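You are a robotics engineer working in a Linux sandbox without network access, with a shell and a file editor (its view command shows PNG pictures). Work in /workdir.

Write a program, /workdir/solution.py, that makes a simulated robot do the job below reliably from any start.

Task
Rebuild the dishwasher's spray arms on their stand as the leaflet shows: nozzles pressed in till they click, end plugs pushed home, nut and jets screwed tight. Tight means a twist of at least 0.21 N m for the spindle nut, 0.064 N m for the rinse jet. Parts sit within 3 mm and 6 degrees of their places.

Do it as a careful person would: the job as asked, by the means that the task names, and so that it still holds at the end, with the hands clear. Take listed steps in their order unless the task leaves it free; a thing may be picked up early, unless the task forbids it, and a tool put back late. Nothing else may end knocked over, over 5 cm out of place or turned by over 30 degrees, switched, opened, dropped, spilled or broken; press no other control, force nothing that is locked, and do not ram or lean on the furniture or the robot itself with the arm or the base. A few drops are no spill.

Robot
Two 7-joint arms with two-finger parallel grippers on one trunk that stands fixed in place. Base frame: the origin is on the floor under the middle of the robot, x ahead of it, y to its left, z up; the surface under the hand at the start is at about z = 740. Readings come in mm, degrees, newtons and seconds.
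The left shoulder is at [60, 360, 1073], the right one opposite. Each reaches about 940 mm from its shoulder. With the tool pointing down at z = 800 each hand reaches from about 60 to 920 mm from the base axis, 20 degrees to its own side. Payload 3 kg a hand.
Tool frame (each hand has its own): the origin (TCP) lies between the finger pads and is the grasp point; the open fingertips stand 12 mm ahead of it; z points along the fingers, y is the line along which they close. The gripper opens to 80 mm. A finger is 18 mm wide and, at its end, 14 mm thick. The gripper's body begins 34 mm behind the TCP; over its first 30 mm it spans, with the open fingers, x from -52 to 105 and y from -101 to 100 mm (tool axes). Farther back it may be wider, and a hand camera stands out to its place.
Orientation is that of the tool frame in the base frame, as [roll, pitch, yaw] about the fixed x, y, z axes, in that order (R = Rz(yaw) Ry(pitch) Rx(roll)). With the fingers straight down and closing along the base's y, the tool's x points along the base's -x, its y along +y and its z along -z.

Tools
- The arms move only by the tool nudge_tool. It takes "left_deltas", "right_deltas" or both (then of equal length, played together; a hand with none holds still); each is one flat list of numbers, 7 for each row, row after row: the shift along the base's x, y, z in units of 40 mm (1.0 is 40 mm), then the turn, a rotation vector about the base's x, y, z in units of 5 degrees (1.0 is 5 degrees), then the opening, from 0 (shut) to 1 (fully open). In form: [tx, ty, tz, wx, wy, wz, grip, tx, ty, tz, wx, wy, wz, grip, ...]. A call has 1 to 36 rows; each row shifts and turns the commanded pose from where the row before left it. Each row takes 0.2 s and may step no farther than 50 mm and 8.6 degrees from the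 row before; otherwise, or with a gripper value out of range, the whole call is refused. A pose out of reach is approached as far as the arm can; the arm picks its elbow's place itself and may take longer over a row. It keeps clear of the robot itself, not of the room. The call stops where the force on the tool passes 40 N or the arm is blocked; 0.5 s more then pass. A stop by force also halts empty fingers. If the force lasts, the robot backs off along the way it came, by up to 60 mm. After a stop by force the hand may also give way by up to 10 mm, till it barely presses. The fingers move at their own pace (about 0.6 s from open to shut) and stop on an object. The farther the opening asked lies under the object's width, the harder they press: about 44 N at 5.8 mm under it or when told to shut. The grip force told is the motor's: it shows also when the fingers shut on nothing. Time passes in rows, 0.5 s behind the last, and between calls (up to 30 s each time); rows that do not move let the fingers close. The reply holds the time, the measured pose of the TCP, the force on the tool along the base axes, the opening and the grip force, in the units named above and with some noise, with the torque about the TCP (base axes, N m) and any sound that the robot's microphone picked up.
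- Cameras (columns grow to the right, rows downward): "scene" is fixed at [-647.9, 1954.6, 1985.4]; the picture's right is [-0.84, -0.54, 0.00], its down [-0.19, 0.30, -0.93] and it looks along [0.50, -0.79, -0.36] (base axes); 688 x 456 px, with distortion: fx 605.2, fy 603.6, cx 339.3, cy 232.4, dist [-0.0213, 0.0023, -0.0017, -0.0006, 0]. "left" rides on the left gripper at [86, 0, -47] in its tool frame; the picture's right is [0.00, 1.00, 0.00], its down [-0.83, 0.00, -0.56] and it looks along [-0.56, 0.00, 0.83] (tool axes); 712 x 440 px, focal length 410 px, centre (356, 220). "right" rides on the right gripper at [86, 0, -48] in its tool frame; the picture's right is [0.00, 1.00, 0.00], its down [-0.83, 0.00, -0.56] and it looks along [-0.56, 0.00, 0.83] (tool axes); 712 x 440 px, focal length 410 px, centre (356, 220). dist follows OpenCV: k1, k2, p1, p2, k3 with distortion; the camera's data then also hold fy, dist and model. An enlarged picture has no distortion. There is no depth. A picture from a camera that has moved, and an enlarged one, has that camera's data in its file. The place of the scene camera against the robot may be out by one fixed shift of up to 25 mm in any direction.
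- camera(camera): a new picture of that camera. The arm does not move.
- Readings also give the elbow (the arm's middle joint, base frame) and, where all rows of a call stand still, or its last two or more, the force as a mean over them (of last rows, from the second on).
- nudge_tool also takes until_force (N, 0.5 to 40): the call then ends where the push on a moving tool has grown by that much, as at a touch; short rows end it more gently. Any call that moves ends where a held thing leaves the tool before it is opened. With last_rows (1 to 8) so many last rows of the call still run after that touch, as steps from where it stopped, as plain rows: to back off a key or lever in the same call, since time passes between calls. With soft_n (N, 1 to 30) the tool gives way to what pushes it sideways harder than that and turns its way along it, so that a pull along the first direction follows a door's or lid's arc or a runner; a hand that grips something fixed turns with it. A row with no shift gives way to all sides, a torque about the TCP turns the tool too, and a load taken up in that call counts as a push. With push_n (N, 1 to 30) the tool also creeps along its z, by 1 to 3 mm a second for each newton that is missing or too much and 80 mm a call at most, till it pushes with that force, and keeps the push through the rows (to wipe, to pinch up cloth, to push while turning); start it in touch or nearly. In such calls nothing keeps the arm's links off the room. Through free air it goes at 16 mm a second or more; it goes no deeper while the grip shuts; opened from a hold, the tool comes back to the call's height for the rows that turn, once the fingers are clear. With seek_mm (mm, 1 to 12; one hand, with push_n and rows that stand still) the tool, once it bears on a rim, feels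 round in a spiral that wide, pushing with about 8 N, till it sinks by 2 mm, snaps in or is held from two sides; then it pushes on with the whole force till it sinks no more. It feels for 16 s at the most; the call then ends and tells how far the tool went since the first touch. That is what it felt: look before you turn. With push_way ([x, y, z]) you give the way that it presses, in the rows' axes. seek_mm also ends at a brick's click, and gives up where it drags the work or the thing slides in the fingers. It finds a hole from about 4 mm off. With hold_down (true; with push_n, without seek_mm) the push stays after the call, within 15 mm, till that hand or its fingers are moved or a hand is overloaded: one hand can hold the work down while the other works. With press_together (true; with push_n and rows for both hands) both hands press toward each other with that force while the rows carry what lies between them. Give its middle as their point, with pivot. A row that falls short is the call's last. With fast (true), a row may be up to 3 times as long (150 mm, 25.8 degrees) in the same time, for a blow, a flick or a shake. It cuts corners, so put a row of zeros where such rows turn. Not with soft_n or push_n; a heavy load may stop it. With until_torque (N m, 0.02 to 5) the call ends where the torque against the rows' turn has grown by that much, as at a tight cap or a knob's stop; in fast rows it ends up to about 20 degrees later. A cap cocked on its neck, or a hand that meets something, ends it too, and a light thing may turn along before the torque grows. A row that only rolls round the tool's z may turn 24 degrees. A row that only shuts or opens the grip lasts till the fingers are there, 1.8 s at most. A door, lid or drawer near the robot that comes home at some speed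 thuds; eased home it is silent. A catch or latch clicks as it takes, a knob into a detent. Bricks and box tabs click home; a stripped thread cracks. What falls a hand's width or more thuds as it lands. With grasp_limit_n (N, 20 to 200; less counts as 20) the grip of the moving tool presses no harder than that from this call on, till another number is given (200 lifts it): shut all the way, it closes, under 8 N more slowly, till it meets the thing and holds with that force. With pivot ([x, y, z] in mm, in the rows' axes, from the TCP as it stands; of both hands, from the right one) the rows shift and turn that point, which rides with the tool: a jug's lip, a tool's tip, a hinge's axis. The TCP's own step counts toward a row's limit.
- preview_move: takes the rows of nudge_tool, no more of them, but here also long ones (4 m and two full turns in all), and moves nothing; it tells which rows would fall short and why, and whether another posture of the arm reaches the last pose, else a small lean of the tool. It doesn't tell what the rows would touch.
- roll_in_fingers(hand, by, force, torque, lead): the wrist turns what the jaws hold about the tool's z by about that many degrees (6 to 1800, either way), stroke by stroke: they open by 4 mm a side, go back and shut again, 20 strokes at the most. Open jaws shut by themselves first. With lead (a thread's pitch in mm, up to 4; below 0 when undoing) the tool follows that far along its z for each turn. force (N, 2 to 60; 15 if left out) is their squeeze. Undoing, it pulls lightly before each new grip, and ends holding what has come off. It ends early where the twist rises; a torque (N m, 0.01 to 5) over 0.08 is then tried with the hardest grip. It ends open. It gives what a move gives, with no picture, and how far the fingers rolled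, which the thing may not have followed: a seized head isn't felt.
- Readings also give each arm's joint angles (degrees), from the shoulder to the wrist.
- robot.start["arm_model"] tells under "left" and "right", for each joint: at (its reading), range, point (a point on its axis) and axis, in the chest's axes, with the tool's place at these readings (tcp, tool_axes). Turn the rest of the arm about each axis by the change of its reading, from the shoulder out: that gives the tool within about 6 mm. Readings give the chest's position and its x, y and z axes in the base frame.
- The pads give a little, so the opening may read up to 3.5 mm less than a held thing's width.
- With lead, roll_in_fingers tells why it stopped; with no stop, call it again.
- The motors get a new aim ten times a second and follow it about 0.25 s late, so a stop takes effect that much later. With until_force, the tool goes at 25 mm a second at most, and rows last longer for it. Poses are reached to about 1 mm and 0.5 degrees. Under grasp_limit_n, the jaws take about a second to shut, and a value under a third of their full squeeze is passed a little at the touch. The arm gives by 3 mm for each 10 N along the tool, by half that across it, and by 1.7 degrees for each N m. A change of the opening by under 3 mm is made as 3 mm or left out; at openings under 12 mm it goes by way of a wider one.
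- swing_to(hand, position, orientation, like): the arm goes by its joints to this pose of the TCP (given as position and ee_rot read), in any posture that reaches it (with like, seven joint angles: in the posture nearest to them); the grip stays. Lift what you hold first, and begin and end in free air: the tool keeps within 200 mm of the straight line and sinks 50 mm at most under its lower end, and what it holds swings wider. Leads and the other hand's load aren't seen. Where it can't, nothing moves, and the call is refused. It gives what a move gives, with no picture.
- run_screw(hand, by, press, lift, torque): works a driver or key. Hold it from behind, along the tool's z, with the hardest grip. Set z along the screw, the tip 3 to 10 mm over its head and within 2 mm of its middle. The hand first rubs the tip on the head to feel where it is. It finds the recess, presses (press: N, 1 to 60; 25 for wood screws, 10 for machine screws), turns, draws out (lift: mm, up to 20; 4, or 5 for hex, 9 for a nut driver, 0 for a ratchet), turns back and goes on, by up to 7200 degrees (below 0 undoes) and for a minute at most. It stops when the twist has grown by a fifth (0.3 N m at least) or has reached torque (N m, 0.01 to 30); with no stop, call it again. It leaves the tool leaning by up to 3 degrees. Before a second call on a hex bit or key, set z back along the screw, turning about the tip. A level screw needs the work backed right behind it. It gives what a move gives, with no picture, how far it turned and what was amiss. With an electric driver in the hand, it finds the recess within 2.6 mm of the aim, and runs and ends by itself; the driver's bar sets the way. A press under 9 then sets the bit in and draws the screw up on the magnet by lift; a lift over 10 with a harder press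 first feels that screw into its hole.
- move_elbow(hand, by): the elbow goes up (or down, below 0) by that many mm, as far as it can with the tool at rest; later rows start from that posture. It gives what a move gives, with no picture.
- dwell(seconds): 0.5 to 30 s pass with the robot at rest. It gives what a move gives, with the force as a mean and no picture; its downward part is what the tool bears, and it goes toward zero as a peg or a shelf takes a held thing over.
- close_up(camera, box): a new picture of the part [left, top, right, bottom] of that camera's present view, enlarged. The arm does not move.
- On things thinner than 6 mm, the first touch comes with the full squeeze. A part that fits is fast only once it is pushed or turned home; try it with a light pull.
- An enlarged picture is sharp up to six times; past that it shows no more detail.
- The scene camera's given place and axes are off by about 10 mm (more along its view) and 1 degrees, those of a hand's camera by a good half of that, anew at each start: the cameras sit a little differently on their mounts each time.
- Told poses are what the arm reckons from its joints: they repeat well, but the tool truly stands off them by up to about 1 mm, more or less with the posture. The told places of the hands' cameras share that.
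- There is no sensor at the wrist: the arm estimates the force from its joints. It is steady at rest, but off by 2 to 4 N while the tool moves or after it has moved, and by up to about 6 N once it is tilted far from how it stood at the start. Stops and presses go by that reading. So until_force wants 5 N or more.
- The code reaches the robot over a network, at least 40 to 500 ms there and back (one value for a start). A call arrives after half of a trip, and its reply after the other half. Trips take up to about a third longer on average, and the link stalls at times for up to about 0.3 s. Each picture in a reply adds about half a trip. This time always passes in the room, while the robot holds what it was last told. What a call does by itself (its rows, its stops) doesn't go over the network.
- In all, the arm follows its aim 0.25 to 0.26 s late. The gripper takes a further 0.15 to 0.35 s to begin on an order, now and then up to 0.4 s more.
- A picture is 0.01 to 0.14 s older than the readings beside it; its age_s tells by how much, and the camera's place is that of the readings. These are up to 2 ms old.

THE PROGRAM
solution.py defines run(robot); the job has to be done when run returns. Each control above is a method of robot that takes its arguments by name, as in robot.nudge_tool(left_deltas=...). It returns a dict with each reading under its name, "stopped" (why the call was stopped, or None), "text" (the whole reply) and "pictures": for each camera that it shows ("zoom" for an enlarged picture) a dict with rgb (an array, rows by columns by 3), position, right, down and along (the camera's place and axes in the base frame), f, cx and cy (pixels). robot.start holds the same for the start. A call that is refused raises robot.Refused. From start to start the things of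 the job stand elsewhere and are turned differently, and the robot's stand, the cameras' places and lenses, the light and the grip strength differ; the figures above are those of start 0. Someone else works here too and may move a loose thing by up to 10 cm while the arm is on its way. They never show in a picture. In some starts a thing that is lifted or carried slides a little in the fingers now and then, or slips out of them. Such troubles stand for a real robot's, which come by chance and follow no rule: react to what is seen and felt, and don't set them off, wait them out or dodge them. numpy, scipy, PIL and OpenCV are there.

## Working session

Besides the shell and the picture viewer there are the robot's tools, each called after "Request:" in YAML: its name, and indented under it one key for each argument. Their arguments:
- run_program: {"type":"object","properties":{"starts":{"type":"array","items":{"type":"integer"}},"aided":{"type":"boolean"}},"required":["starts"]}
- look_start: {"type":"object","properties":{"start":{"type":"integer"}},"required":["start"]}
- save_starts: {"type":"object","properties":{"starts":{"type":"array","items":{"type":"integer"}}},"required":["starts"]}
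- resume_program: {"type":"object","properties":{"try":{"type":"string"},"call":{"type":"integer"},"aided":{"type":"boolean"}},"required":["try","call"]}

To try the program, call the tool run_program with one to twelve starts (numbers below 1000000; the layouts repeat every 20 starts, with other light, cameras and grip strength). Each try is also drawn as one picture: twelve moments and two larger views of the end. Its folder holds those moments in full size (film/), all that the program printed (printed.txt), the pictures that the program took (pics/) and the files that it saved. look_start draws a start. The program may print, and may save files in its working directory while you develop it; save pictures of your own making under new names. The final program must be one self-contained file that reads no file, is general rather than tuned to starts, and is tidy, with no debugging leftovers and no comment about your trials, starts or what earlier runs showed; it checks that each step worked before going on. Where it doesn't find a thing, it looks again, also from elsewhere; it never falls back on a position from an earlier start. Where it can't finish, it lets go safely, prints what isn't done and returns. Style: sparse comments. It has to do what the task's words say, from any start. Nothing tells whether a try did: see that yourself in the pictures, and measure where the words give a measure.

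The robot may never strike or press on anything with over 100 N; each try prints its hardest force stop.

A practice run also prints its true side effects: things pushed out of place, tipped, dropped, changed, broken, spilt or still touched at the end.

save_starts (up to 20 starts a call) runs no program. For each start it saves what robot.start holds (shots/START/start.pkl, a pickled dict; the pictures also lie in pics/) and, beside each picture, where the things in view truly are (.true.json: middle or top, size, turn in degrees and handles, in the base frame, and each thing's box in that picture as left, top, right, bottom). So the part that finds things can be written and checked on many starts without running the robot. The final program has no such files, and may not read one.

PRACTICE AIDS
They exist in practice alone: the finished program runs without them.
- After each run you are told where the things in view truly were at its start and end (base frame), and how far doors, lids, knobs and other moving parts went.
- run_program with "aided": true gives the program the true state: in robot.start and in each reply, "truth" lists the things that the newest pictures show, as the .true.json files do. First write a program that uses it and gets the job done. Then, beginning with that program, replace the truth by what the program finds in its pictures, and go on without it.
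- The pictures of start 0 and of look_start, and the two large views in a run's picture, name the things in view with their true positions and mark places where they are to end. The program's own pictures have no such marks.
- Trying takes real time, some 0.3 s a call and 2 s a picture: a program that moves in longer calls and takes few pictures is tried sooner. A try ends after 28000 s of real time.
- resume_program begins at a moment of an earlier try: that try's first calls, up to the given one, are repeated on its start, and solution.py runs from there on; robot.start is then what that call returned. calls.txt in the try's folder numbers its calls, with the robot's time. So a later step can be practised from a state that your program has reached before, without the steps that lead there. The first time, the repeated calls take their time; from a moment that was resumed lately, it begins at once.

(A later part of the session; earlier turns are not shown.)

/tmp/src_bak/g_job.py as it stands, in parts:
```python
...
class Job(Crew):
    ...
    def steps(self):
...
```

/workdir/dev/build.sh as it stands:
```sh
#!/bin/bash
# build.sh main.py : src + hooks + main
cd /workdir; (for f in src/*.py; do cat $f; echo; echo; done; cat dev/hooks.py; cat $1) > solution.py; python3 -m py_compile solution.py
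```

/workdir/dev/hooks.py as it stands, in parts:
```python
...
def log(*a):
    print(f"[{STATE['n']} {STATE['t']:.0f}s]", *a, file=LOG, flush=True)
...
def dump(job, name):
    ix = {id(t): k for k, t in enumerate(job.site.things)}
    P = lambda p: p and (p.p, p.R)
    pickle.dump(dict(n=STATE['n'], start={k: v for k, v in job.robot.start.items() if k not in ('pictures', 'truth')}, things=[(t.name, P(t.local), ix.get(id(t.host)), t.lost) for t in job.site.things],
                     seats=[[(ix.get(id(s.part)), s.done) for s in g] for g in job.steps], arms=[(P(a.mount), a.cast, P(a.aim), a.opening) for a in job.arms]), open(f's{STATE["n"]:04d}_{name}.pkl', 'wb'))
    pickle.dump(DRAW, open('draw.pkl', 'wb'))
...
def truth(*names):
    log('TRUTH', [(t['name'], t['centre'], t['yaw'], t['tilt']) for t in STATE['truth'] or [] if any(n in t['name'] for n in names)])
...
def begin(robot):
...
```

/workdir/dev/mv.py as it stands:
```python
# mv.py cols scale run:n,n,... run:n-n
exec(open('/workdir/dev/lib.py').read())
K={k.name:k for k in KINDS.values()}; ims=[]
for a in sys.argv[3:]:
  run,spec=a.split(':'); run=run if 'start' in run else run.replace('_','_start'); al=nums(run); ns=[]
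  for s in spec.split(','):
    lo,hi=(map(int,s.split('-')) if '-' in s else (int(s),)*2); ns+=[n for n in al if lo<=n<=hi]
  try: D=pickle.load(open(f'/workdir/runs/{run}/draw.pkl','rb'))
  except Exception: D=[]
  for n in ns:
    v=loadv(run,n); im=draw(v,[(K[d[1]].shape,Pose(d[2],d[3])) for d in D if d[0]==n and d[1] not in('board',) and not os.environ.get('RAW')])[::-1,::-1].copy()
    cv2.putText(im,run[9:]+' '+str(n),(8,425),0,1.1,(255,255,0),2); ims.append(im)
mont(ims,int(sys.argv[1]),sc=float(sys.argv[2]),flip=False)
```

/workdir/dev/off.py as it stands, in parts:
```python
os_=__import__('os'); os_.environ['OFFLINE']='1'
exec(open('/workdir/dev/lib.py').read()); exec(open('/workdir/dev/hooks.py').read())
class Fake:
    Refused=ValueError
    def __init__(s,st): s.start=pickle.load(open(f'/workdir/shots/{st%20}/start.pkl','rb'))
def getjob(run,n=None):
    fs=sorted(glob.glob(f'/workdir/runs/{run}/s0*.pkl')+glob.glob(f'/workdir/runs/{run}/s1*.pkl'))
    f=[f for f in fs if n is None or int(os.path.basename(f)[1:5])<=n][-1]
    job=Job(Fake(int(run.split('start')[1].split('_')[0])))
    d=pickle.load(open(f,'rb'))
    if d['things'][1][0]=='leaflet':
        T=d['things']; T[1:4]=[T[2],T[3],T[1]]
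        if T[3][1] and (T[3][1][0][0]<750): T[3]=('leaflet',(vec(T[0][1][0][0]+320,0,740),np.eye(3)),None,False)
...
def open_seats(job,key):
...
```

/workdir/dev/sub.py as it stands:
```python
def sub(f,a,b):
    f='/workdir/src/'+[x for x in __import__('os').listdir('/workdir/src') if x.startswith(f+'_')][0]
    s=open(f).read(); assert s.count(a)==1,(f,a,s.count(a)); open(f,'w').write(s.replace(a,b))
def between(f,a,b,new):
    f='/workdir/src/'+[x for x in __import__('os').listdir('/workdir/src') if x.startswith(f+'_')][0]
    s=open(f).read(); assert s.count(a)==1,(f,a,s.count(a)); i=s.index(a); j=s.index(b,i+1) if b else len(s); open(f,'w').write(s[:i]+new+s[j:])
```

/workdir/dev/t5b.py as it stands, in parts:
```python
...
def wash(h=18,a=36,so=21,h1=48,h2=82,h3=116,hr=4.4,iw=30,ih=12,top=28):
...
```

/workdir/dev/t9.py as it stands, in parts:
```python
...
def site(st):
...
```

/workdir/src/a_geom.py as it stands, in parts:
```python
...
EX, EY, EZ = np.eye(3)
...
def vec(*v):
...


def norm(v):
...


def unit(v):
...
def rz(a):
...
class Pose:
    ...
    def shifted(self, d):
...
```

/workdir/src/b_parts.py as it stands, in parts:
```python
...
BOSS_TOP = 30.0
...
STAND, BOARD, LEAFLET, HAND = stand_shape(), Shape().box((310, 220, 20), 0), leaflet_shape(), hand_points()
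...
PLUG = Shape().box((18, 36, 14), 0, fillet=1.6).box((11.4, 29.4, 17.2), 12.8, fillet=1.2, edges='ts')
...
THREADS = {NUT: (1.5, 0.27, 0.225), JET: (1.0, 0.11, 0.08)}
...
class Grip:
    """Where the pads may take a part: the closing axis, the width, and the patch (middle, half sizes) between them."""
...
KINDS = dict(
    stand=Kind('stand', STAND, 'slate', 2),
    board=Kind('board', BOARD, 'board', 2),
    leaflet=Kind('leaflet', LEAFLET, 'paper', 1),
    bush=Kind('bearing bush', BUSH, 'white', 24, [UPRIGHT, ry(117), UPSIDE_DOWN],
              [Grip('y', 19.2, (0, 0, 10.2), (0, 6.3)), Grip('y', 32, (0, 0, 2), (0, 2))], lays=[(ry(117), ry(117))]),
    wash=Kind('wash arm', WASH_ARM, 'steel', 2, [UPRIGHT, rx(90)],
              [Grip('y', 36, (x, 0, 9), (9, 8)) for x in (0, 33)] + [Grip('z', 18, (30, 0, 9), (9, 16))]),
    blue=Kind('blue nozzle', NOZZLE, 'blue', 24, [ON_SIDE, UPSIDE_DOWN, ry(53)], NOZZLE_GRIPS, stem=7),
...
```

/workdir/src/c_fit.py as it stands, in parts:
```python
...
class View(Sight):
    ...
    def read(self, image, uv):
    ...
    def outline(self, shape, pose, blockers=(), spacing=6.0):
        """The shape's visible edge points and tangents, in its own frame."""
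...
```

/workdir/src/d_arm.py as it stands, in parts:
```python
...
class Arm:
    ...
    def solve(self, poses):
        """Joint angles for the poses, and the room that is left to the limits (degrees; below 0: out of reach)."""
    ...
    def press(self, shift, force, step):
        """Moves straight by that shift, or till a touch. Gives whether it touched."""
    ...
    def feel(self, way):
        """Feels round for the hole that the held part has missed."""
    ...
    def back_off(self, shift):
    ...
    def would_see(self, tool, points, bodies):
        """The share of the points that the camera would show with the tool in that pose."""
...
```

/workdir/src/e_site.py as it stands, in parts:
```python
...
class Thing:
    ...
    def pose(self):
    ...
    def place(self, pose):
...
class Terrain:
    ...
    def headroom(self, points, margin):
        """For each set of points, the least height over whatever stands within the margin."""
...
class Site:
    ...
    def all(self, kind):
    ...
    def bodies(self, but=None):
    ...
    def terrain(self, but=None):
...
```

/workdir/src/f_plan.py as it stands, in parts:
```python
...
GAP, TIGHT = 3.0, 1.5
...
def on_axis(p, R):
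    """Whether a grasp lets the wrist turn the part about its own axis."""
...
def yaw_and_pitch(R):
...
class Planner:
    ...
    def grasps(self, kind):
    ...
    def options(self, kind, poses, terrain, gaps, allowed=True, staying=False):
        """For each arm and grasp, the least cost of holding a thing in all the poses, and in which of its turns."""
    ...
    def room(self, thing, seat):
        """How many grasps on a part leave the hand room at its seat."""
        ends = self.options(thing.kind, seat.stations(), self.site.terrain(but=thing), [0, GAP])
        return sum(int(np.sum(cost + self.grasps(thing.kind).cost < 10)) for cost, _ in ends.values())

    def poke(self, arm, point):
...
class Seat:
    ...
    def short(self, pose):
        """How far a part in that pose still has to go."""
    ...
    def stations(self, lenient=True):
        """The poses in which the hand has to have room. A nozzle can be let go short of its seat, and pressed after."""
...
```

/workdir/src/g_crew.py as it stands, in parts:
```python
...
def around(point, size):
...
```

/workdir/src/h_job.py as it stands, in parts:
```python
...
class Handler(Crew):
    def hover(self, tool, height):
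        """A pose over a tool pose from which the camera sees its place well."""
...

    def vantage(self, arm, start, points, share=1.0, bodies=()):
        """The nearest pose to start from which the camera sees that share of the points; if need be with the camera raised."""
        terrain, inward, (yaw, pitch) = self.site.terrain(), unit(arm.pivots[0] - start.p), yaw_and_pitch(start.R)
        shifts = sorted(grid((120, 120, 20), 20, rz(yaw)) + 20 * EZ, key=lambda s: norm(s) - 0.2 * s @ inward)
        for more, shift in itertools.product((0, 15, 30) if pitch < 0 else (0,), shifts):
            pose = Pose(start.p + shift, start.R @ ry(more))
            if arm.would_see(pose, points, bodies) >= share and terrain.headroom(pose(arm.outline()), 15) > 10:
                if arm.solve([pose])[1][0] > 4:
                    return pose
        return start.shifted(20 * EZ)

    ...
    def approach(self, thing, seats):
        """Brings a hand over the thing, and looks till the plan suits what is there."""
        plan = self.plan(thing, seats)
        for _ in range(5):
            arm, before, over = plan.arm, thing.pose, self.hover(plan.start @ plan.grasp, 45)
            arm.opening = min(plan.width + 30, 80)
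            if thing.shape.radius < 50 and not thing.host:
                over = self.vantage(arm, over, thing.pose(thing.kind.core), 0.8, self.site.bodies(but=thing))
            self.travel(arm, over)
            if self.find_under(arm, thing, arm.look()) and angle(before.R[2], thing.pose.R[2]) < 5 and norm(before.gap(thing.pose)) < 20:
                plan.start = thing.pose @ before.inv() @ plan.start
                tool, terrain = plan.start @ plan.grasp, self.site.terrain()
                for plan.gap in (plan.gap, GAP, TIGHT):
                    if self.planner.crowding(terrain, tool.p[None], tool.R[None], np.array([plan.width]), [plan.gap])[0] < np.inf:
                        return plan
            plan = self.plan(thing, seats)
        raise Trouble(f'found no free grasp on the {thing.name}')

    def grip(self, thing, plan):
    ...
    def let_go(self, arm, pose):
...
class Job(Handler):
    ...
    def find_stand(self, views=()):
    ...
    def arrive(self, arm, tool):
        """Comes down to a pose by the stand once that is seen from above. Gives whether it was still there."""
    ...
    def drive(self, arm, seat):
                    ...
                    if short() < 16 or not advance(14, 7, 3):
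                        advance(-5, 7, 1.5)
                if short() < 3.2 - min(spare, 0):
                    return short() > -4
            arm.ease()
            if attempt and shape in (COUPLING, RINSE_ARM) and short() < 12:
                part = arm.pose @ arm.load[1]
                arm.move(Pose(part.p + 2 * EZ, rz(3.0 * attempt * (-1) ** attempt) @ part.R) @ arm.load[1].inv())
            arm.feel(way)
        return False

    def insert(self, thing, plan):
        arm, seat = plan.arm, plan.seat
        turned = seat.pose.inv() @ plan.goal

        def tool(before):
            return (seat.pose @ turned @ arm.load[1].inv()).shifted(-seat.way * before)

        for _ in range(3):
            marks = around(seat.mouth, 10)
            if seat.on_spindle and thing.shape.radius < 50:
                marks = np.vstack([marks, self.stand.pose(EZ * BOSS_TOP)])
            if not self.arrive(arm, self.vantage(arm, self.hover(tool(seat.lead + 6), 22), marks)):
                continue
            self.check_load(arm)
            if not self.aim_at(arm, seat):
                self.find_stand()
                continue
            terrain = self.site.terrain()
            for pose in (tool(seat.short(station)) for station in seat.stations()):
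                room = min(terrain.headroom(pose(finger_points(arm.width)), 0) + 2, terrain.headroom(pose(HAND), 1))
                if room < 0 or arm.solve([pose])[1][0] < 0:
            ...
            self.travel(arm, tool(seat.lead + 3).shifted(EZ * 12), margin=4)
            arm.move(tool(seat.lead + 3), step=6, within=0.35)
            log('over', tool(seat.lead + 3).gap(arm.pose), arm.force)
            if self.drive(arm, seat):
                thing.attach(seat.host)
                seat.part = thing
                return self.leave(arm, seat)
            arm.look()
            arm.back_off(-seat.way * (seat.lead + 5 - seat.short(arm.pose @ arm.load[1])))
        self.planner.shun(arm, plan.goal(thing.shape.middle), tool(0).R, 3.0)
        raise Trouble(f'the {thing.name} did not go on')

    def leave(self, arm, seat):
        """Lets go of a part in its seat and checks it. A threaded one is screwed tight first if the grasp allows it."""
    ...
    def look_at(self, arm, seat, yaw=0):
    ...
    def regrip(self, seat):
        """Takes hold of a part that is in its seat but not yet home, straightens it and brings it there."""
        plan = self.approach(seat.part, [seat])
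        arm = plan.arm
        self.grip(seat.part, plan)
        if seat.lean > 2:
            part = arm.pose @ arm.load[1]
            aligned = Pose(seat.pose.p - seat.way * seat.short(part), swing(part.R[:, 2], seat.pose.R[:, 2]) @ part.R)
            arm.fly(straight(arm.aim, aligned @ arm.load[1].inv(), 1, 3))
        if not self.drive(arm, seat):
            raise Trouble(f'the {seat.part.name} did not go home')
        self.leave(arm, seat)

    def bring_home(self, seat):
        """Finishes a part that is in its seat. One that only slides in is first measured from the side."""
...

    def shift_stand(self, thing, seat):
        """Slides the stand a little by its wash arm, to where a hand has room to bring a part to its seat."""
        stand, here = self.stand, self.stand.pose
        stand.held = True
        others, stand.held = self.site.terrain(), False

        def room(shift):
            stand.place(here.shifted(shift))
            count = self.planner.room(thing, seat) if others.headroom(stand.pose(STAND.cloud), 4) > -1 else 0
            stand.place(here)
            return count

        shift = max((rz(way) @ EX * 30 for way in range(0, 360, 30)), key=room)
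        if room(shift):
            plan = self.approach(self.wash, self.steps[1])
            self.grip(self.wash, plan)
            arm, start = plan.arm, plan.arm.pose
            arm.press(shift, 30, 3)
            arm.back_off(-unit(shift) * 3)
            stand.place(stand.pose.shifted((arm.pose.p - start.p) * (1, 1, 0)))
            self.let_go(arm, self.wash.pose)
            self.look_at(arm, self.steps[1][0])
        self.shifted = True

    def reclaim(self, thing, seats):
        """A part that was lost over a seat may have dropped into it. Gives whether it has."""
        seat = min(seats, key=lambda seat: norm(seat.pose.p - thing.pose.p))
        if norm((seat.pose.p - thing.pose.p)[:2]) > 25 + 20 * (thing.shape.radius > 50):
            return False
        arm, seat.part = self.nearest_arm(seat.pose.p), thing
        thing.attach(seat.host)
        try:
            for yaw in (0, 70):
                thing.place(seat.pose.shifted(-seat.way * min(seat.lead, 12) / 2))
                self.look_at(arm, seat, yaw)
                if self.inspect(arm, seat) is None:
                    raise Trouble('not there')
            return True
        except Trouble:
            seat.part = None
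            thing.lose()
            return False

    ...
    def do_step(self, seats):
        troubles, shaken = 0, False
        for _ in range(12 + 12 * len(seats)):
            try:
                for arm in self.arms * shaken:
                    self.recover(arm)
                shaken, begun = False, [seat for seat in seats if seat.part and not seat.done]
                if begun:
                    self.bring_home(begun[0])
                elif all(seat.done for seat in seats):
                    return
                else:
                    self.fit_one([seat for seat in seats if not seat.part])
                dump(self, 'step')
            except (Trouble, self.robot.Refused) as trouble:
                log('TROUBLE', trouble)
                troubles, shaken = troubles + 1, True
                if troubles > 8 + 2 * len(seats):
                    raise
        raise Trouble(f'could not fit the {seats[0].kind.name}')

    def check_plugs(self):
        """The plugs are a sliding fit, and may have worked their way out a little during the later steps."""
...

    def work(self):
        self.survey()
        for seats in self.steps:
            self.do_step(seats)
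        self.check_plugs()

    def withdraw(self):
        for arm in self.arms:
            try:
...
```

```bash
cd /workdir; W=200 dev/lg 039_start59 66 | grep -a "plan\|found stand\|stand\|mount" | head -8 ; python3 dev/mv.py 4 0.6 039_59:94-103,124-128; sed -n '/def refresh/,$p' src/g_crew.py
```

```text
[76 164s] sight 76 stand [-0.65 -0.17  0.01  0.   -0.   -0.03] 0.72
[77 164s] TRUTH [('spray arm stand', [487.0, -52.0, 793.0], 17.0, 0), ('bearing bush', [488.0, -52.0, 779.0], -59.0, 0), ('steel wash arm', [495.0, 275.0, 774.0], 0.0, 0)]
[77 164s] plan wash arm left 1.1 final [495.33 275.55 760.  ] [0. 7.] [486.79 -51.77 774.07] [17.  8.] [33.76  0.   14.8 ] 36 7.0
[94 196s] sight 94 stand [0. 0. 0. 0. 0. 0.] None
[97 198s] sight 97 stand [0. 0. 0. 0. 0. 0.] None
[103 212s] TROUBLE could not find the stand
[111 236s] plan wash arm left 0.4 final [495.63 275.36 760.04] [0. 7.] [486.79 -51.77 774.07] [17.  8.] [ 0.76  0.   14.8 ] 36 7.0
[124 254s] sight 124 stand [0.95 0.82 0.   0.   0.   0.3 ] 0.76
    def refresh(self, views, wanted=None, region=BENCH, least=SURE):
        """Brings what is known in line with new pictures. A wanted thing is looked for in any way that it can lie."""
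        doubted = []
        for thing in self.site.things:
            if thing.present and not thing.host and thing.shape is not LEAFLET:
                core = thing.pose(thing.kind.core)
                plain = [v for v in views if v.shows(core, self.site.bodies(but=thing)).mean() > 0.6]
                if plain and not self.sight(thing, plain):
                    doubted.append(thing)
        for thing in doubted:
            thing.lost = True
        for kind in map(KINDS.get, STOCK):
            sought = bool(wanted) and kind is wanted.kind
            self.site.find(views, kind, not wanted, region, least if sought or not wanted else 0.6)
        for thing in doubted:
            thing.lost = False

    def search(self, thing, views=()):
        """Looks for a lost thing: round its last place from several sides, then all over the bench."""
        views = list(views)
        if thing.pose:
            last, reach = thing.middle, 130 + thing.shape.radius
            last[2] = min(last[2], FLOORS[0])
            region = np.maximum(last[:2] - reach, BENCH[0]), np.minimum(last[:2] + reach, BENCH[1])
            arm = next((arm for arm in self.arms if arm.load), None) or self.nearest_arm(last)
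            arm.opening = 0.0 if arm.load else 80.0
            for yaw in (0, 60, -60):
                views.append(self.gaze(arm, last, yaw, 15, 350))
                if len(views) > 1 or thing.shape.radius > 50:
                    self.refresh(views, thing, region, SURE + 0.12)
                if not thing.lost:
                    return
        if not any(arm.load for arm in self.arms):
            for places, least in ((SURVEY, SURE + 0.1), (FRINGES, SURE + 0.1), (SURVEY, SURE)):
                self.refresh([view for arm in self.arms for view in self.scan(arm, places)], thing, least=least)
                if not thing.lost:
                    return
        raise Trouble(f'could not find the {thing.name}')
```

View /tmp/m.png

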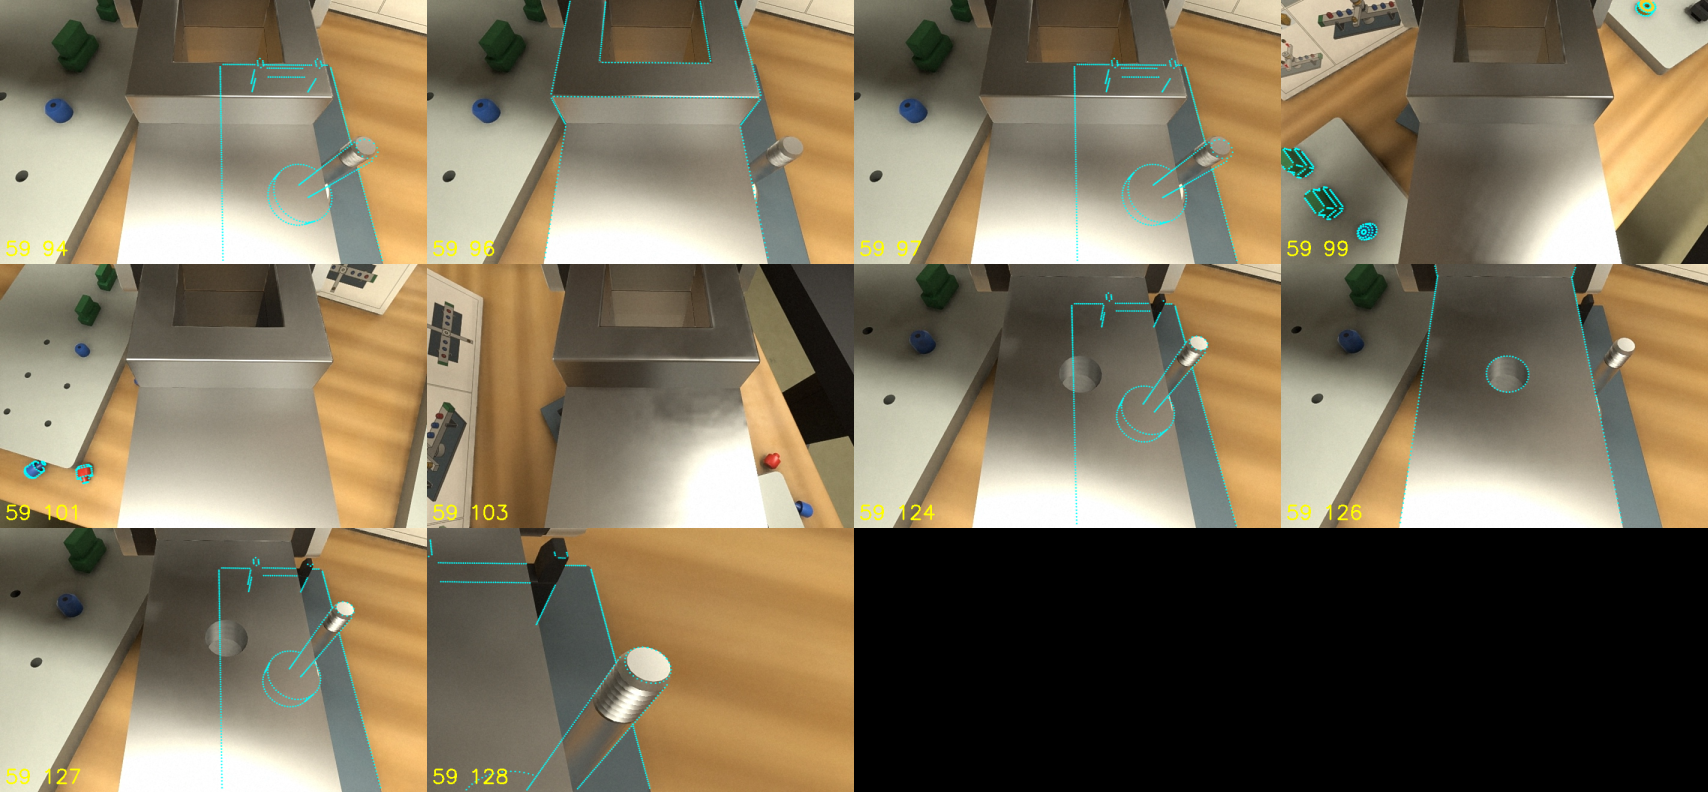

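```bash
cd /workdir; sed -n '/^class Grip/,/^class Kind/p' src/b_parts.py; sed -n '/def would_see/,/^    def /p' src/d_arm.py; sed -n '/def press/,/def twist/p' src/d_arm.py; cat dev/m1.py; cat dev/res.py; grep -n "shifted" dev/hooks.py src/h_job.py | grep -v "\.shifted(" 
```

```text
class Grip:
    """Where the pads may take a part: the closing axis, the width, and the patch (middle, half sizes) between them."""

    def __init__(self, axis, width, middle, half, cost=0.0):
        self.frame = Pose(middle, {'x': rz(90), 'y': np.eye(3), 'z': rx(90)}[axis] if isinstance(axis, str) else axis)
        self.width, self.half, self.cost = width, half, cost


def rough_grips(shape, slants, tilt=90):
    """Grips over the corners or ends of a lying part: good enough to get it out of a tight place."""
    grips = []
    for slant in slants:
        axes = ry(90 - tilt) @ rx(slant)
        across = (shape.cloud - shape.middle) @ axes[:, 1]
        grips.append(Grip(axes, round(np.ptp(across)), shape.middle + axes[:, 1] * (across.min() + across.max()) / 2, (2.5, 2.5), 3.0))
    return grips


class Kind:
    def would_see(self, tool, points, bodies):
        """The share of the points that the camera would show with the tool in that pose."""
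        return Sight(tool @ self.mount, self.blockers(tool)).shows(points, bodies).mean()

    def look(self, points=None):
    def press(self, shift, force, step):
        """Moves straight by that shift, or till a touch. Gives whether it touched."""
        return bool(self.play(straight(self.aim, self.aim.shifted(shift), step), until_force=force))

    def feel(self, way):
        """Feels round for the hole that the held part has missed."""
        self.play([self.aim] * 4, push_n=9, push_way=[float(x) for x in way], seek_mm=3)
        self.aim = self.pose
        self.back_off(-1.5 * way)

    def ease(self):
        """Stops pushing."""
        self.play([self.pose] * 2)

    def back_off(self, shift):
        self.play(straight(self.aim, self.pose.shifted(shift), 8))
        self.aim = self.pose

    def twist(self, by, torque, lead):
def run(robot):
    job = begin(robot)
    try:
        if not RESUME: job.survey(); dump(job, 'survey')
        for seats in job.steps: job.do_step(seats)
        job.check_plugs()
    except Exception:
        log(traceback.format_exc())
    dump(job, 'end')
    job.withdraw()
    log('UNDONE', [seat.kind.name for seats in job.steps for seat in seats if not seat.done])
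import sys,glob,pickle,base64,os,subprocess
run,n,main=sys.argv[1],int(sys.argv[2]),sys.argv[3]
d=pickle.load(open(sorted(glob.glob(f'/workdir/runs/{run}/s{n:04d}_*.pkl'))[0],'rb'))
if 'start' not in d:
    st=pickle.load(open(f"/workdir/shots/{int(run.split('start')[1].split('_')[0])}/start.pkl",'rb')); d['start']={k:v for k,v in st.items() if k not in('pictures','truth')}
subprocess.run(['/workdir/dev/build.sh',main])
open('/workdir/solution.py','a').write(f"import base64\nRESUME = pickle.loads(base64.b64decode({base64.b64encode(pickle.dumps(d))!r}))\n")
src/h_job.py:111:        # The distance from the camera is hard to see, so a part is only shifted across the line of sight.
src/h_job.py:207:        wash, self.shifted = self.wash, False
src/h_job.py:542:        self.shifted = True
src/h_job.py:577:        if self.wash.host and not self.shifted and not any(self.planner.room(thing, seat) for seat in seats):
```

```bash
cd /workdir; cat > /tmp/e.py <<'E'
exec(open('/workdir/dev/sub.py').read())
sub('b',"""[Grip('y', 36, (x, 0, 9), (9, 8)) for x in (0, 33)] + [Grip('z', 18, (30, 0, 9), (9, 16))]),""",
 """[Grip('y', 36, (x, 0, 9), (9, 8), 4.0 * (x > 50)) for x in (0, 33, 70)] + [Grip('z', 18, (30, 0, 9), (9, 16))]),""")
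sub('f','''        """How many grasps on a part leave the hand room at its seat."""
        ends = self.options(thing.kind, seat.stations(), self.site.terrain(but=thing), [0, GAP])
        return sum(int(np.sum(cost + self.grasps(thing.kind).cost < 10)) for cost, _ in ends.values())
''','''        """How many grasps on a part leave the hand room to finish it at its seat."""
        g = self.grasps(thing.kind)
        useful = on_axis(g.p, g.R) if thing.shape in THREADS else True
        ends = self.options(thing.kind, seat.stations(), self.site.terrain(but=thing), [0, GAP], useful)
        return sum(int(np.sum(cost + g.cost < 10)) for cost, _ in ends.values())
''')
sub('h','''    def vantage(self, arm, start, points, share=1.0, bodies=()):
        """The nearest pose to start from which the camera sees that share of the points; if need be with the camera raised."""
''','''    def vantage(self, arm, start, sights, bodies=()):
        """The nearest pose to start from which the camera sees the given share of each set of points, if need be tilted up."""
''')
sub('h','''            if arm.would_see(pose, points, bodies) >= share and terrain.headroom(pose(arm.outline()), 15) > 10:
                if arm.solve([pose])[1][0] > 4:
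''','''            if all(arm.would_see(pose, points, bodies) >= share for points, share in sights):
                if terrain.headroom(pose(arm.outline()), 15) > 10 and arm.solve([pose])[1][0] > 4:
''')
sub('h',"self.vantage(arm, over, thing.pose(thing.kind.core), 0.8, self.site.bodies(but=thing))","self.vantage(arm, over, [(thing.pose(thing.kind.core), 0.8)], self.site.bodies(but=thing))")
sub('h','''            marks = around(seat.mouth, 10)
            if seat.on_spindle and thing.shape.radius < 50:
                marks = np.vstack([marks, self.stand.pose(EZ * BOSS_TOP)])
            if not self.arrive(arm, self.vantage(arm, self.hover(tool(seat.lead + 6), 22), marks)):
''','''            sights = [(around(seat.mouth, 10), 1.0)]
            if thing.shape.radius > 50:
                sights.append((self.stand.pose(STAND.cloud[::5]), 0.2))
            elif seat.on_spindle:
                sights.append((self.stand.pose(EZ[None] * BOSS_TOP), 1.0))
            if not self.arrive(arm, self.vantage(arm, self.hover(tool(seat.lead + 6), 22), sights)):
''')
sub('h','''            arm.back_off(-seat.way * (seat.lead + 5 - seat.short(arm.pose @ arm.load[1])))
''','''            arm.back_off(-seat.way * (seat.lead + 5 - seat.short(arm.pose @ arm.load[1])))
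            # A plug may have tipped in the fingers, which doesn't show from behind, so it is taken anew.
            if thing.shape is PLUG:
                break
''')
sub('h','''            arm.feel(way)
        return False
''','''            arm.feel(way)
            if norm(np.cross((arm.pose @ arm.load[1]).p - seat.pose.p, way)) > 5.5:
                break
        return False
''')
between('h','    def shift_stand(self, thing, seat):','    def reclaim(','''    def slide_stand(self, shift):
        """Drags the stand over the bench by its wash arm."""
        stand, seats = self.stand, self.steps[1]
        plan = self.approach(self.wash, seats)
        self.grip(self.wash, plan)
        arm, start, before = plan.arm, plan.arm.pose, stand.pose
        arm.press(shift, 30, 3)
        log('slid', shift, arm.pose.p - start.p, arm.force); truth('stand', 'wash arm')
        arm.back_off(-unit(shift) * 3)
        stand.place(before.shifted((arm.pose.p - start.p) * (1, 1, 0)))
        self.slides.append(stand.pose.p - before.p)
        self.let_go(arm, self.wash.pose)
        self.look_at(arm, seats[0])

    def make_room(self, thing, seats):
        """Where no hand has room to bring a part to one of the seats, slides the stand as little as will give it that."""
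        if not self.wash.host or len(self.slides) > 3 or any(self.planner.room(thing, seat) for seat in seats):
            return
        stand, here = self.stand, self.stand.pose
        stand.held = True
        others, stand.held = self.site.terrain(), False

        def room(shift):
            stand.place(here.shifted(shift))
            count = self.planner.room(thing, seats[0]) if others.headroom(stand.pose(STAND.cloud), 4) > -1 else 0
            stand.place(here)
            return count

        for reach in (20, 35, 60, 90):
            shift = max((rz(way) @ EX * reach for way in range(0, 360, 30)), key=room)
            if room(shift):
                return self.slide_stand(shift + 5 * unit(shift))

''')
sub('h',"wash, self.shifted = self.wash, False","wash, self.slides = self.wash, []")
sub('h','''        if self.wash.host and not self.shifted and not any(self.planner.room(thing, seat) for seat in seats):
            self.shift_stand(thing, seats[0])
''','''        self.make_room(thing, seats)
''')
sub('h','''        plan = self.approach(seat.part, [seat])
        arm = plan.arm
''','''        self.make_room(seat.part, [seat])
        plan = self.approach(seat.part, [seat])
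        arm = plan.arm
''')
sub('h','''                if begun:
                    self.bring_home(begun[0])
''','''                if self.stand.lost:
                    self.find_stand()
                elif begun:
                    self.bring_home(begun[0])
''')
E
python3 /tmp/e.py; grep -n "shifted" dev/hooks.py; sed -n '/^def dump/,/^def begin/p' dev/hooks.py | head -50; ls runs/039_start54/s0* | xargs -n1 basename | sed -n '20,30p' | tr '\n' ' '
```

```text
def dump(job, name):
    ix = {id(t): k for k, t in enumerate(job.site.things)}
    P = lambda p: p and (p.p, p.R)
    pickle.dump(dict(n=STATE['n'], start={k: v for k, v in job.robot.start.items() if k not in ('pictures', 'truth')}, things=[(t.name, P(t.local), ix.get(id(t.host)), t.lost) for t in job.site.things],
                     seats=[[(ix.get(id(s.part)), s.done) for s in g] for g in job.steps], arms=[(P(a.mount), a.cast, P(a.aim), a.opening) for a in job.arms]), open(f's{STATE["n"]:04d}_{name}.pkl', 'wb'))
    pickle.dump(DRAW, open('draw.pkl', 'wb'))
def restore(job, d):
    for t, (_, p, h, lost) in zip(job.site.things, d['things']): t.host, t.local, t.lost = None if h is None else job.site.things[h], p and Pose(*p), lost
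    STATE['n'] = d['n']
    for k, g in enumerate(job.steps):
        for j, s in enumerate(g):
            if 'seats' in d: p, s.done = d['seats'][k][j]; s.part = None if p is None else job.site.things[p]
            elif s.host.pose:
                s.part = next((t for t in job.site.all(s.kind) if t.host and norm(t.pose.p - s.pose.p) < 5), None); s.done = bool(s.part)
    for a, (m, c, aim, o) in zip(job.arms, d['arms']): a.mount, a.cast, a.aim, a.opening = Pose(*m), c, Pose(*aim), o
def truth(*names):
    log('TRUTH', [(t['name'], t['centre'], t['yaw'], t['tilt']) for t in STATE['truth'] or [] if any(n in t['name'] for n in names)])
RESUME = None
def begin(robot):
s0576_step.pkl s0611_step.pkl s0638_step.pkl s0661_step.pkl s0678_step.pkl s0698_step.pkl s0715_step.pkl s0732_step.pkl s0749_step.pkl s0763_step.pkl s0778_step.pkl 
```

```bash
cd /workdir; cat > dev/m3.py <<'E'
def run(robot):
    job = begin(robot)
    try:
        for seats in job.steps: job.do_step(seats)
        job.check_plugs()
        dump(job, 'mid')
        job.slide_stand(vec(-60, 0, 0))
        job.check_plugs()
    except Exception:
        log(traceback.format_exc())
    dump(job, 'end')
    job.withdraw()
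    log('UNDONE', [seat.kind.name for seats in job.steps for seat in seats if not seat.done])
E
dev/build.sh dev/m1.py; cat > /tmp/t1.py <<'E'
exec(open('/workdir/dev/off.py').read())
import time
job=getjob('039_start54',611)
jet=[t for t in job.site.all(KINDS['jet']) if not t.host][0]
job.slide_stand=lambda s: print('slide',s)
t=time.time(); job.make_room(jet,open_seats(job,'jet')); print(time.time()-t)
p=job.planner.plan(job.wash,job.steps[1]); print(p.cost,p.arm.side,p.grasp.p,yaw_and_pitch((p.start@p.grasp).R),p.gap)
E
python3 /tmp/t1.py;  python3 dev/res.py 039_start54 611 dev/m3.py
```

```text
slide [-12.5   21.65   0.  ]
3.3298819065093994
1.9710077737980585 right [36.53  0.   22.18] (np.float64(102.65268445009477), np.float64(14.94571547849373)) 7.0
```

Request:
resume_program:
  try: "039_start54"
  call: 611
  aided: true

```text
start 54: the program ran to its end; ended at 1658 s after 208 calls; force stops 0; side effects: none; picture: runs/040_start54/film.png
truly, at the start (base frame, mm): spray arm stand middle [638.0, 28.0, 793.0], turned -78.0 degrees; bearing bush middle [523.0, -276.0, 769.0], turned -77.0 degrees; steel wash arm middle [650.0, 401.0, 774.0], turned -5.0 degrees; square coupling middle [544.0, -340.0, 775.0], turned -77.0 degrees; steel rinse arm middle [666.0, -378.0, 768.0], turned -77.0 degrees; thrust ring middle [586.0, -260.0, 764.0], turned -77.0 degrees; arm end plug middle [699.0, 283.0, 775.0], turned -98.0 degrees; arm end plug middle [767.0, 277.0, 775.0], turned -98.0 degrees; spindle nut middle [688.0, -298.0, 768.0], turned -77.0 degrees; blue wash nozzle middle [534.0, 341.0, 763.0], turned -95.0 degrees; blue wash nozzle middle [589.0, 337.0, 763.0], turned -95.0 degrees; blue wash nozzle middle [583.0,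 277.0, 763.0], turned -95.0 degrees; blue wash nozzle middle [638.0, 272.0, 763.0], turned -95.0 degrees; red wash nozzle middle [543.0, 213.0, 748.0], turned -46.0 degrees; red wash nozzle middle [644.0, 332.0, 763.0], turned -95.0 degrees; rinse jet middle [752.0, -221.0, 765.0], turned -77.0 degrees
truly, at the end (base frame, mm): spray arm stand middle [663.0, 31.0, 793.0], turned -72.0 degrees; steel wash arm middle [663.0, 31.0, 788.0], turned -72.0 degrees; square coupling middle [663.0, 31.0, 807.0], turned -73.0 degrees; steel rinse arm middle [663.0, 31.0, 820.0], turned -73.0 degrees; thrust ring middle [664.0, 31.0, 832.0], turned -74.0 degrees; arm end plug middle [619.0, 169.0, 782.0], turned 108.0 degrees; arm end plug middle [706.0, -107.0, 782.0], turned -74.0 degrees; spindle nut middle [663.0, 31.0, 844.0], turned -89.0 degrees; blue wash nozzle middle [638.0, 109.0, 795.0], turned -110.0 degrees; blue wash nozzle middle [648.0, 77.0, 795.0], turned -91.0 degrees; blue wash nozzle middle [688.0, -47.0, 796.0], turned 135.0 degrees; blue wash nozzle middle [677.0, -15.0, 795.0], turned -92.0 degrees; red wash nozzle middle [628.0, 142.0, 795.0], turned 47.0 degrees; red wash nozzle middle [698.0, -79.0, 795.0], turned -34.0 degrees; rinse jet middle [576.0, 3.0, 829.0], turned -39.0 degrees; rinse jet middle [751.0, 58.0, 829.0], turned -102.0 degrees
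```

```bash
cd /workdir; grep -a "slid\|TROUBLE\|UNDONE\|TRUTH\|rolled\|grip \|found\|plan " runs/040_start54/log.txt | cut -c1-230
```

```text
[611 0s] plan wash arm right 2.0 final [720.8   21.2  772.89] [103.  15.] [720.74  20.9  773.29] [103.  15.] [36.53  0.   22.18] 36 7.0
[620 1260s] grip wash arm 35.9 36 [ 0.24  0.65 -0.7   0.12  0.13 -0.24]
[621 1262s] slid [-12.5   21.65   0.  ] [-8.1 13.4  0.2] [  5.7 -15.    3.6]
[621 1262s] TRUTH [('spray arm stand', [715.0, 33.0, 793.0], -77.0, 0), ('steel wash arm', [714.0, 34.0, 788.0], -77.0, 0)]
[626 1270s] plan rinse jet right 6.5 final [ 764.61 -278.63  759.99] [ 74. -23.] [804.59  54.26 822.93] [ 43. -23.] [-0.   -1.42 15.46] 14.7 7.0
[638 1287s] grip rinse jet 13.7 14.7 [ 0.59 -0.55 -0.51 -0.   -0.    0.38]
[656 1307s] TRUTH [('spray arm stand', [715.0, 34.0, 793.0], -77.0, 0), ('steel wash arm', [715.0, 34.0, 788.0], -77.0, 0), ('rinse jet', [626.0, 13.0, 829.0], -44.0, 0)]
[656 1307s] plan rinse jet left 3.1 final [804.02  54.22 826.33] [43. -0.] [804.02  54.22 822.92] [43. -0.] [-0.   -0.   15.25] 14.7 7.0
[670 1333s] grip rinse jet 13.7 14.7 [-0.16  0.06  0.18  0.02  0.2  -0.16]
[672 1399s]   . roll_in_fingers {'hand': 'left', 'by': 1516.0065024342366, 'force': 15, 'torque': 0.11, 'lead': 1.0} [804.3, 54.0, 840.8] [-179.7, 0.3, 147.7] F[-1.5, 0.1, 2.4] T[0.12, -0.18, -0.15] w22.9 g0.1 q[20, 72, 5, 37, -5,
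[674 1399s] rolled 0.0 3.411129173428435 1.95595146737287
[674 1399s] TRUTH [('spray arm stand', [715.0, 34.0, 793.0], -77.0, 0), ('steel wash arm', [715.0, 34.0, 788.0], -77.0, 0), ('steel rinse arm', [715.0, 34.0, 820.0], -77.0, 0), ('rinse jet', [626.0, 13.0, 829.0], -44.0, 0)]
[675 1436s]   . roll_in_fingers {'hand': 'left', 'by': 992.1425282542331, 'force': 15, 'torque': 0.11, 'lead': 1.0} [804.8, 54.1, 840.4] [-179.9, 0.4, 101.5] F[-1.0, -0.9, 2.5] T[0.2, -0.26, -0.09] w23.3 g0.0 q[20, 73, 8, 36, -7, 
[677 1436s] rolled 0.11 1.95595146737287 0.6920228363309207
[677 1436s] TRUTH [('spray arm stand', [715.0, 34.0, 793.0], -77.0, 0), ('steel wash arm', [715.0, 34.0, 788.0], -77.0, 0), ('steel rinse arm', [715.0, 34.0, 820.0], -77.0, 0), ('rinse jet', [626.0, 13.0, 829.0], -44.0, 0)]
[680 1439s] TRUTH [('spray arm stand', [715.0, 34.0, 793.0], -77.0, 0), ('steel wash arm', [715.0, 34.0, 788.0], -77.0, 0), ('rinse jet', [626.0, 13.0, 829.0], -44.0, 0)]
[684 1444s] plan end plug left 1.0 final [679.23 189.92 780.76] [-78.  -4.] [678.94 188.13 782.17] [-77.   0.] [3.25 0.   2.  ] 36 7.0
[698 1466s] grip end plug 35.5 36 [-0.01  0.35 -0.22  0.01 -0.45 -0.24]
[704 1474s] TRUTH [('spray arm stand', [715.0, 34.0, 793.0], -77.0, 0), ('steel wash arm', [715.0, 34.0, 788.0], -77.0, 0), ('arm end plug', [682.0, 175.0, 782.0], 103.0, 177), ('arm end plug', [748.0, -109.0, 782.0], -75.0, 176)]
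[715 1491s] plan end plug right 1.0 final [ 750.51 -122.86  780.94] [104.  -4.] [ 749.86 -120.65  782.24] [103.  -0.] [3.25 0.   2.  ] 36 7.0
[726 1509s] grip end plug 35.5 36 [-0.25 -0.17  0.59  0.   -0.4  -0.03]
[732 1517s] TRUTH [('spray arm stand', [715.0, 34.0, 793.0], -77.0, 0), ('steel wash arm', [715.0, 34.0, 788.0], -77.0, 0), ('arm end plug', [682.0, 175.0, 782.0], 103.0, 177), ('arm end plug', [747.0, -107.0, 782.0], -79.0, 177)]
[736 1521s] plan wash arm right 1.9 final [714.35  34.4  773.47] [103.  15.] [714.    34.07 773.54] [103.  15.] [36.53  0.   22.18] 36 7.0
[747 1540s] grip wash arm 35.9 36 [ 0.34 -0.15  0.75  0.1   0.22 -0.09]
[748 1544s] slid [-60.   0.   0.] [-55.3  -1.8   0.4] [15.5 -0.4  1.2]
[748 1544s] TRUTH [('spray arm stand', [663.0, 31.0, 793.0], -72.0, 0), ('steel wash arm', [663.0, 31.0, 788.0], -72.0, 0)]
[755 1555s] found stand [661.7  31.  739.9] z[0. 0. 1.] yaw 107.8 0.79
[764 1571s] plan end plug left 1.1 final [614.59 184.59 781.73] [-74.  -4.] [614.6  182.48 782.86] [-73.  -0.] [3.25 0.   2.  ] 36 7.0
[775 1588s] grip end plug 35.5 36 [ 0.01 -0.14 -0.24  0.02  0.1  -0.03]
[781 1597s] TRUTH [('spray arm stand', [663.0, 31.0, 793.0], -72.0, 0), ('steel wash arm', [663.0, 31.0, 788.0], -72.0, 0), ('arm end plug', [619.0, 169.0, 782.0], 108.0, 177), ('arm end plug', [708.0, -110.0, 782.0], -68.0, 176)]
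[792 1613s] plan end plug right 1.0 final [ 711.51 -124.08  781.44] [111.  -4.] [ 709.67 -120.59  782.82] [107.   0.] [3.25 0.   2.  ] 36 7.0
[806 1634s] grip end plug 35.5 36 [-0.11 -0.44 -0.02  0.11 -0.06 -0.16]
[812 1643s] TRUTH [('spray arm stand', [663.0, 31.0, 793.0], -72.0, 0), ('steel wash arm', [663.0, 31.0, 788.0], -72.0, 0), ('arm end plug', [619.0, 169.0, 782.0], 108.0, 177), ('arm end plug', [706.0, -107.0, 782.0], -74.0, 177)]
[819 1658s] UNDONE []
```

```bash
cd /workdir; cat > /tmp/e.py <<'E'
exec(open('/workdir/dev/sub.py').read())
sub('h','''        """Drags the stand over the bench by its wash arm."""''','''        """Drags the stand over the bench by its wash arm. The play and the arm's give take up the first 9 mm."""''')
sub('h',"arm.press(shift, 30, 3)","arm.press(shift + 9 * unit(shift), 30, 3)")
sub('h',"return self.slide_stand(shift + 5 * unit(shift))","return self.slide_stand(shift)")
sub('h',"for reach in (20, 35, 60, 90):","for reach in (25, 40, 65, 95):")
sub('h','''        self.check_plugs()

    def withdraw''','''        self.check_plugs()
        self.return_stand()

    def withdraw''')
sub('h','''    def work(self):''','''    def return_stand(self):
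        """Slides the stand back if it had to be moved far."""
        moved = sum(self.slides, np.zeros(3))
        if norm(moved) > 44:
            self.slide_stand(32 * unit(moved) - moved)

    def work(self):''')
E
python3 /tmp/e.py; sed -i 's/        job.check_plugs()/        job.check_plugs(); job.return_stand()/' dev/m1.py; timeout 280 python3 dev/smoke.py 035_start26 2>&1 | tail -2 | cut -c1-200; P=0.2 timeout 280 python3 dev/smoke.py 035_start26 3 2>&1 | tail -4 | cut -c1-200;  dev/build.sh dev/m1.py
```

```text
rinse jet 105
[True, True, True, True, True, True, True, True, True, True, True, True, True, True, True, True]
TROUBLE the red nozzle did not click
TROUBLE the red nozzle did not click
STOP the red nozzle did not click
[True, True, True, True, True, True, True, False, False, False, False, False, False, False, False, False]
```

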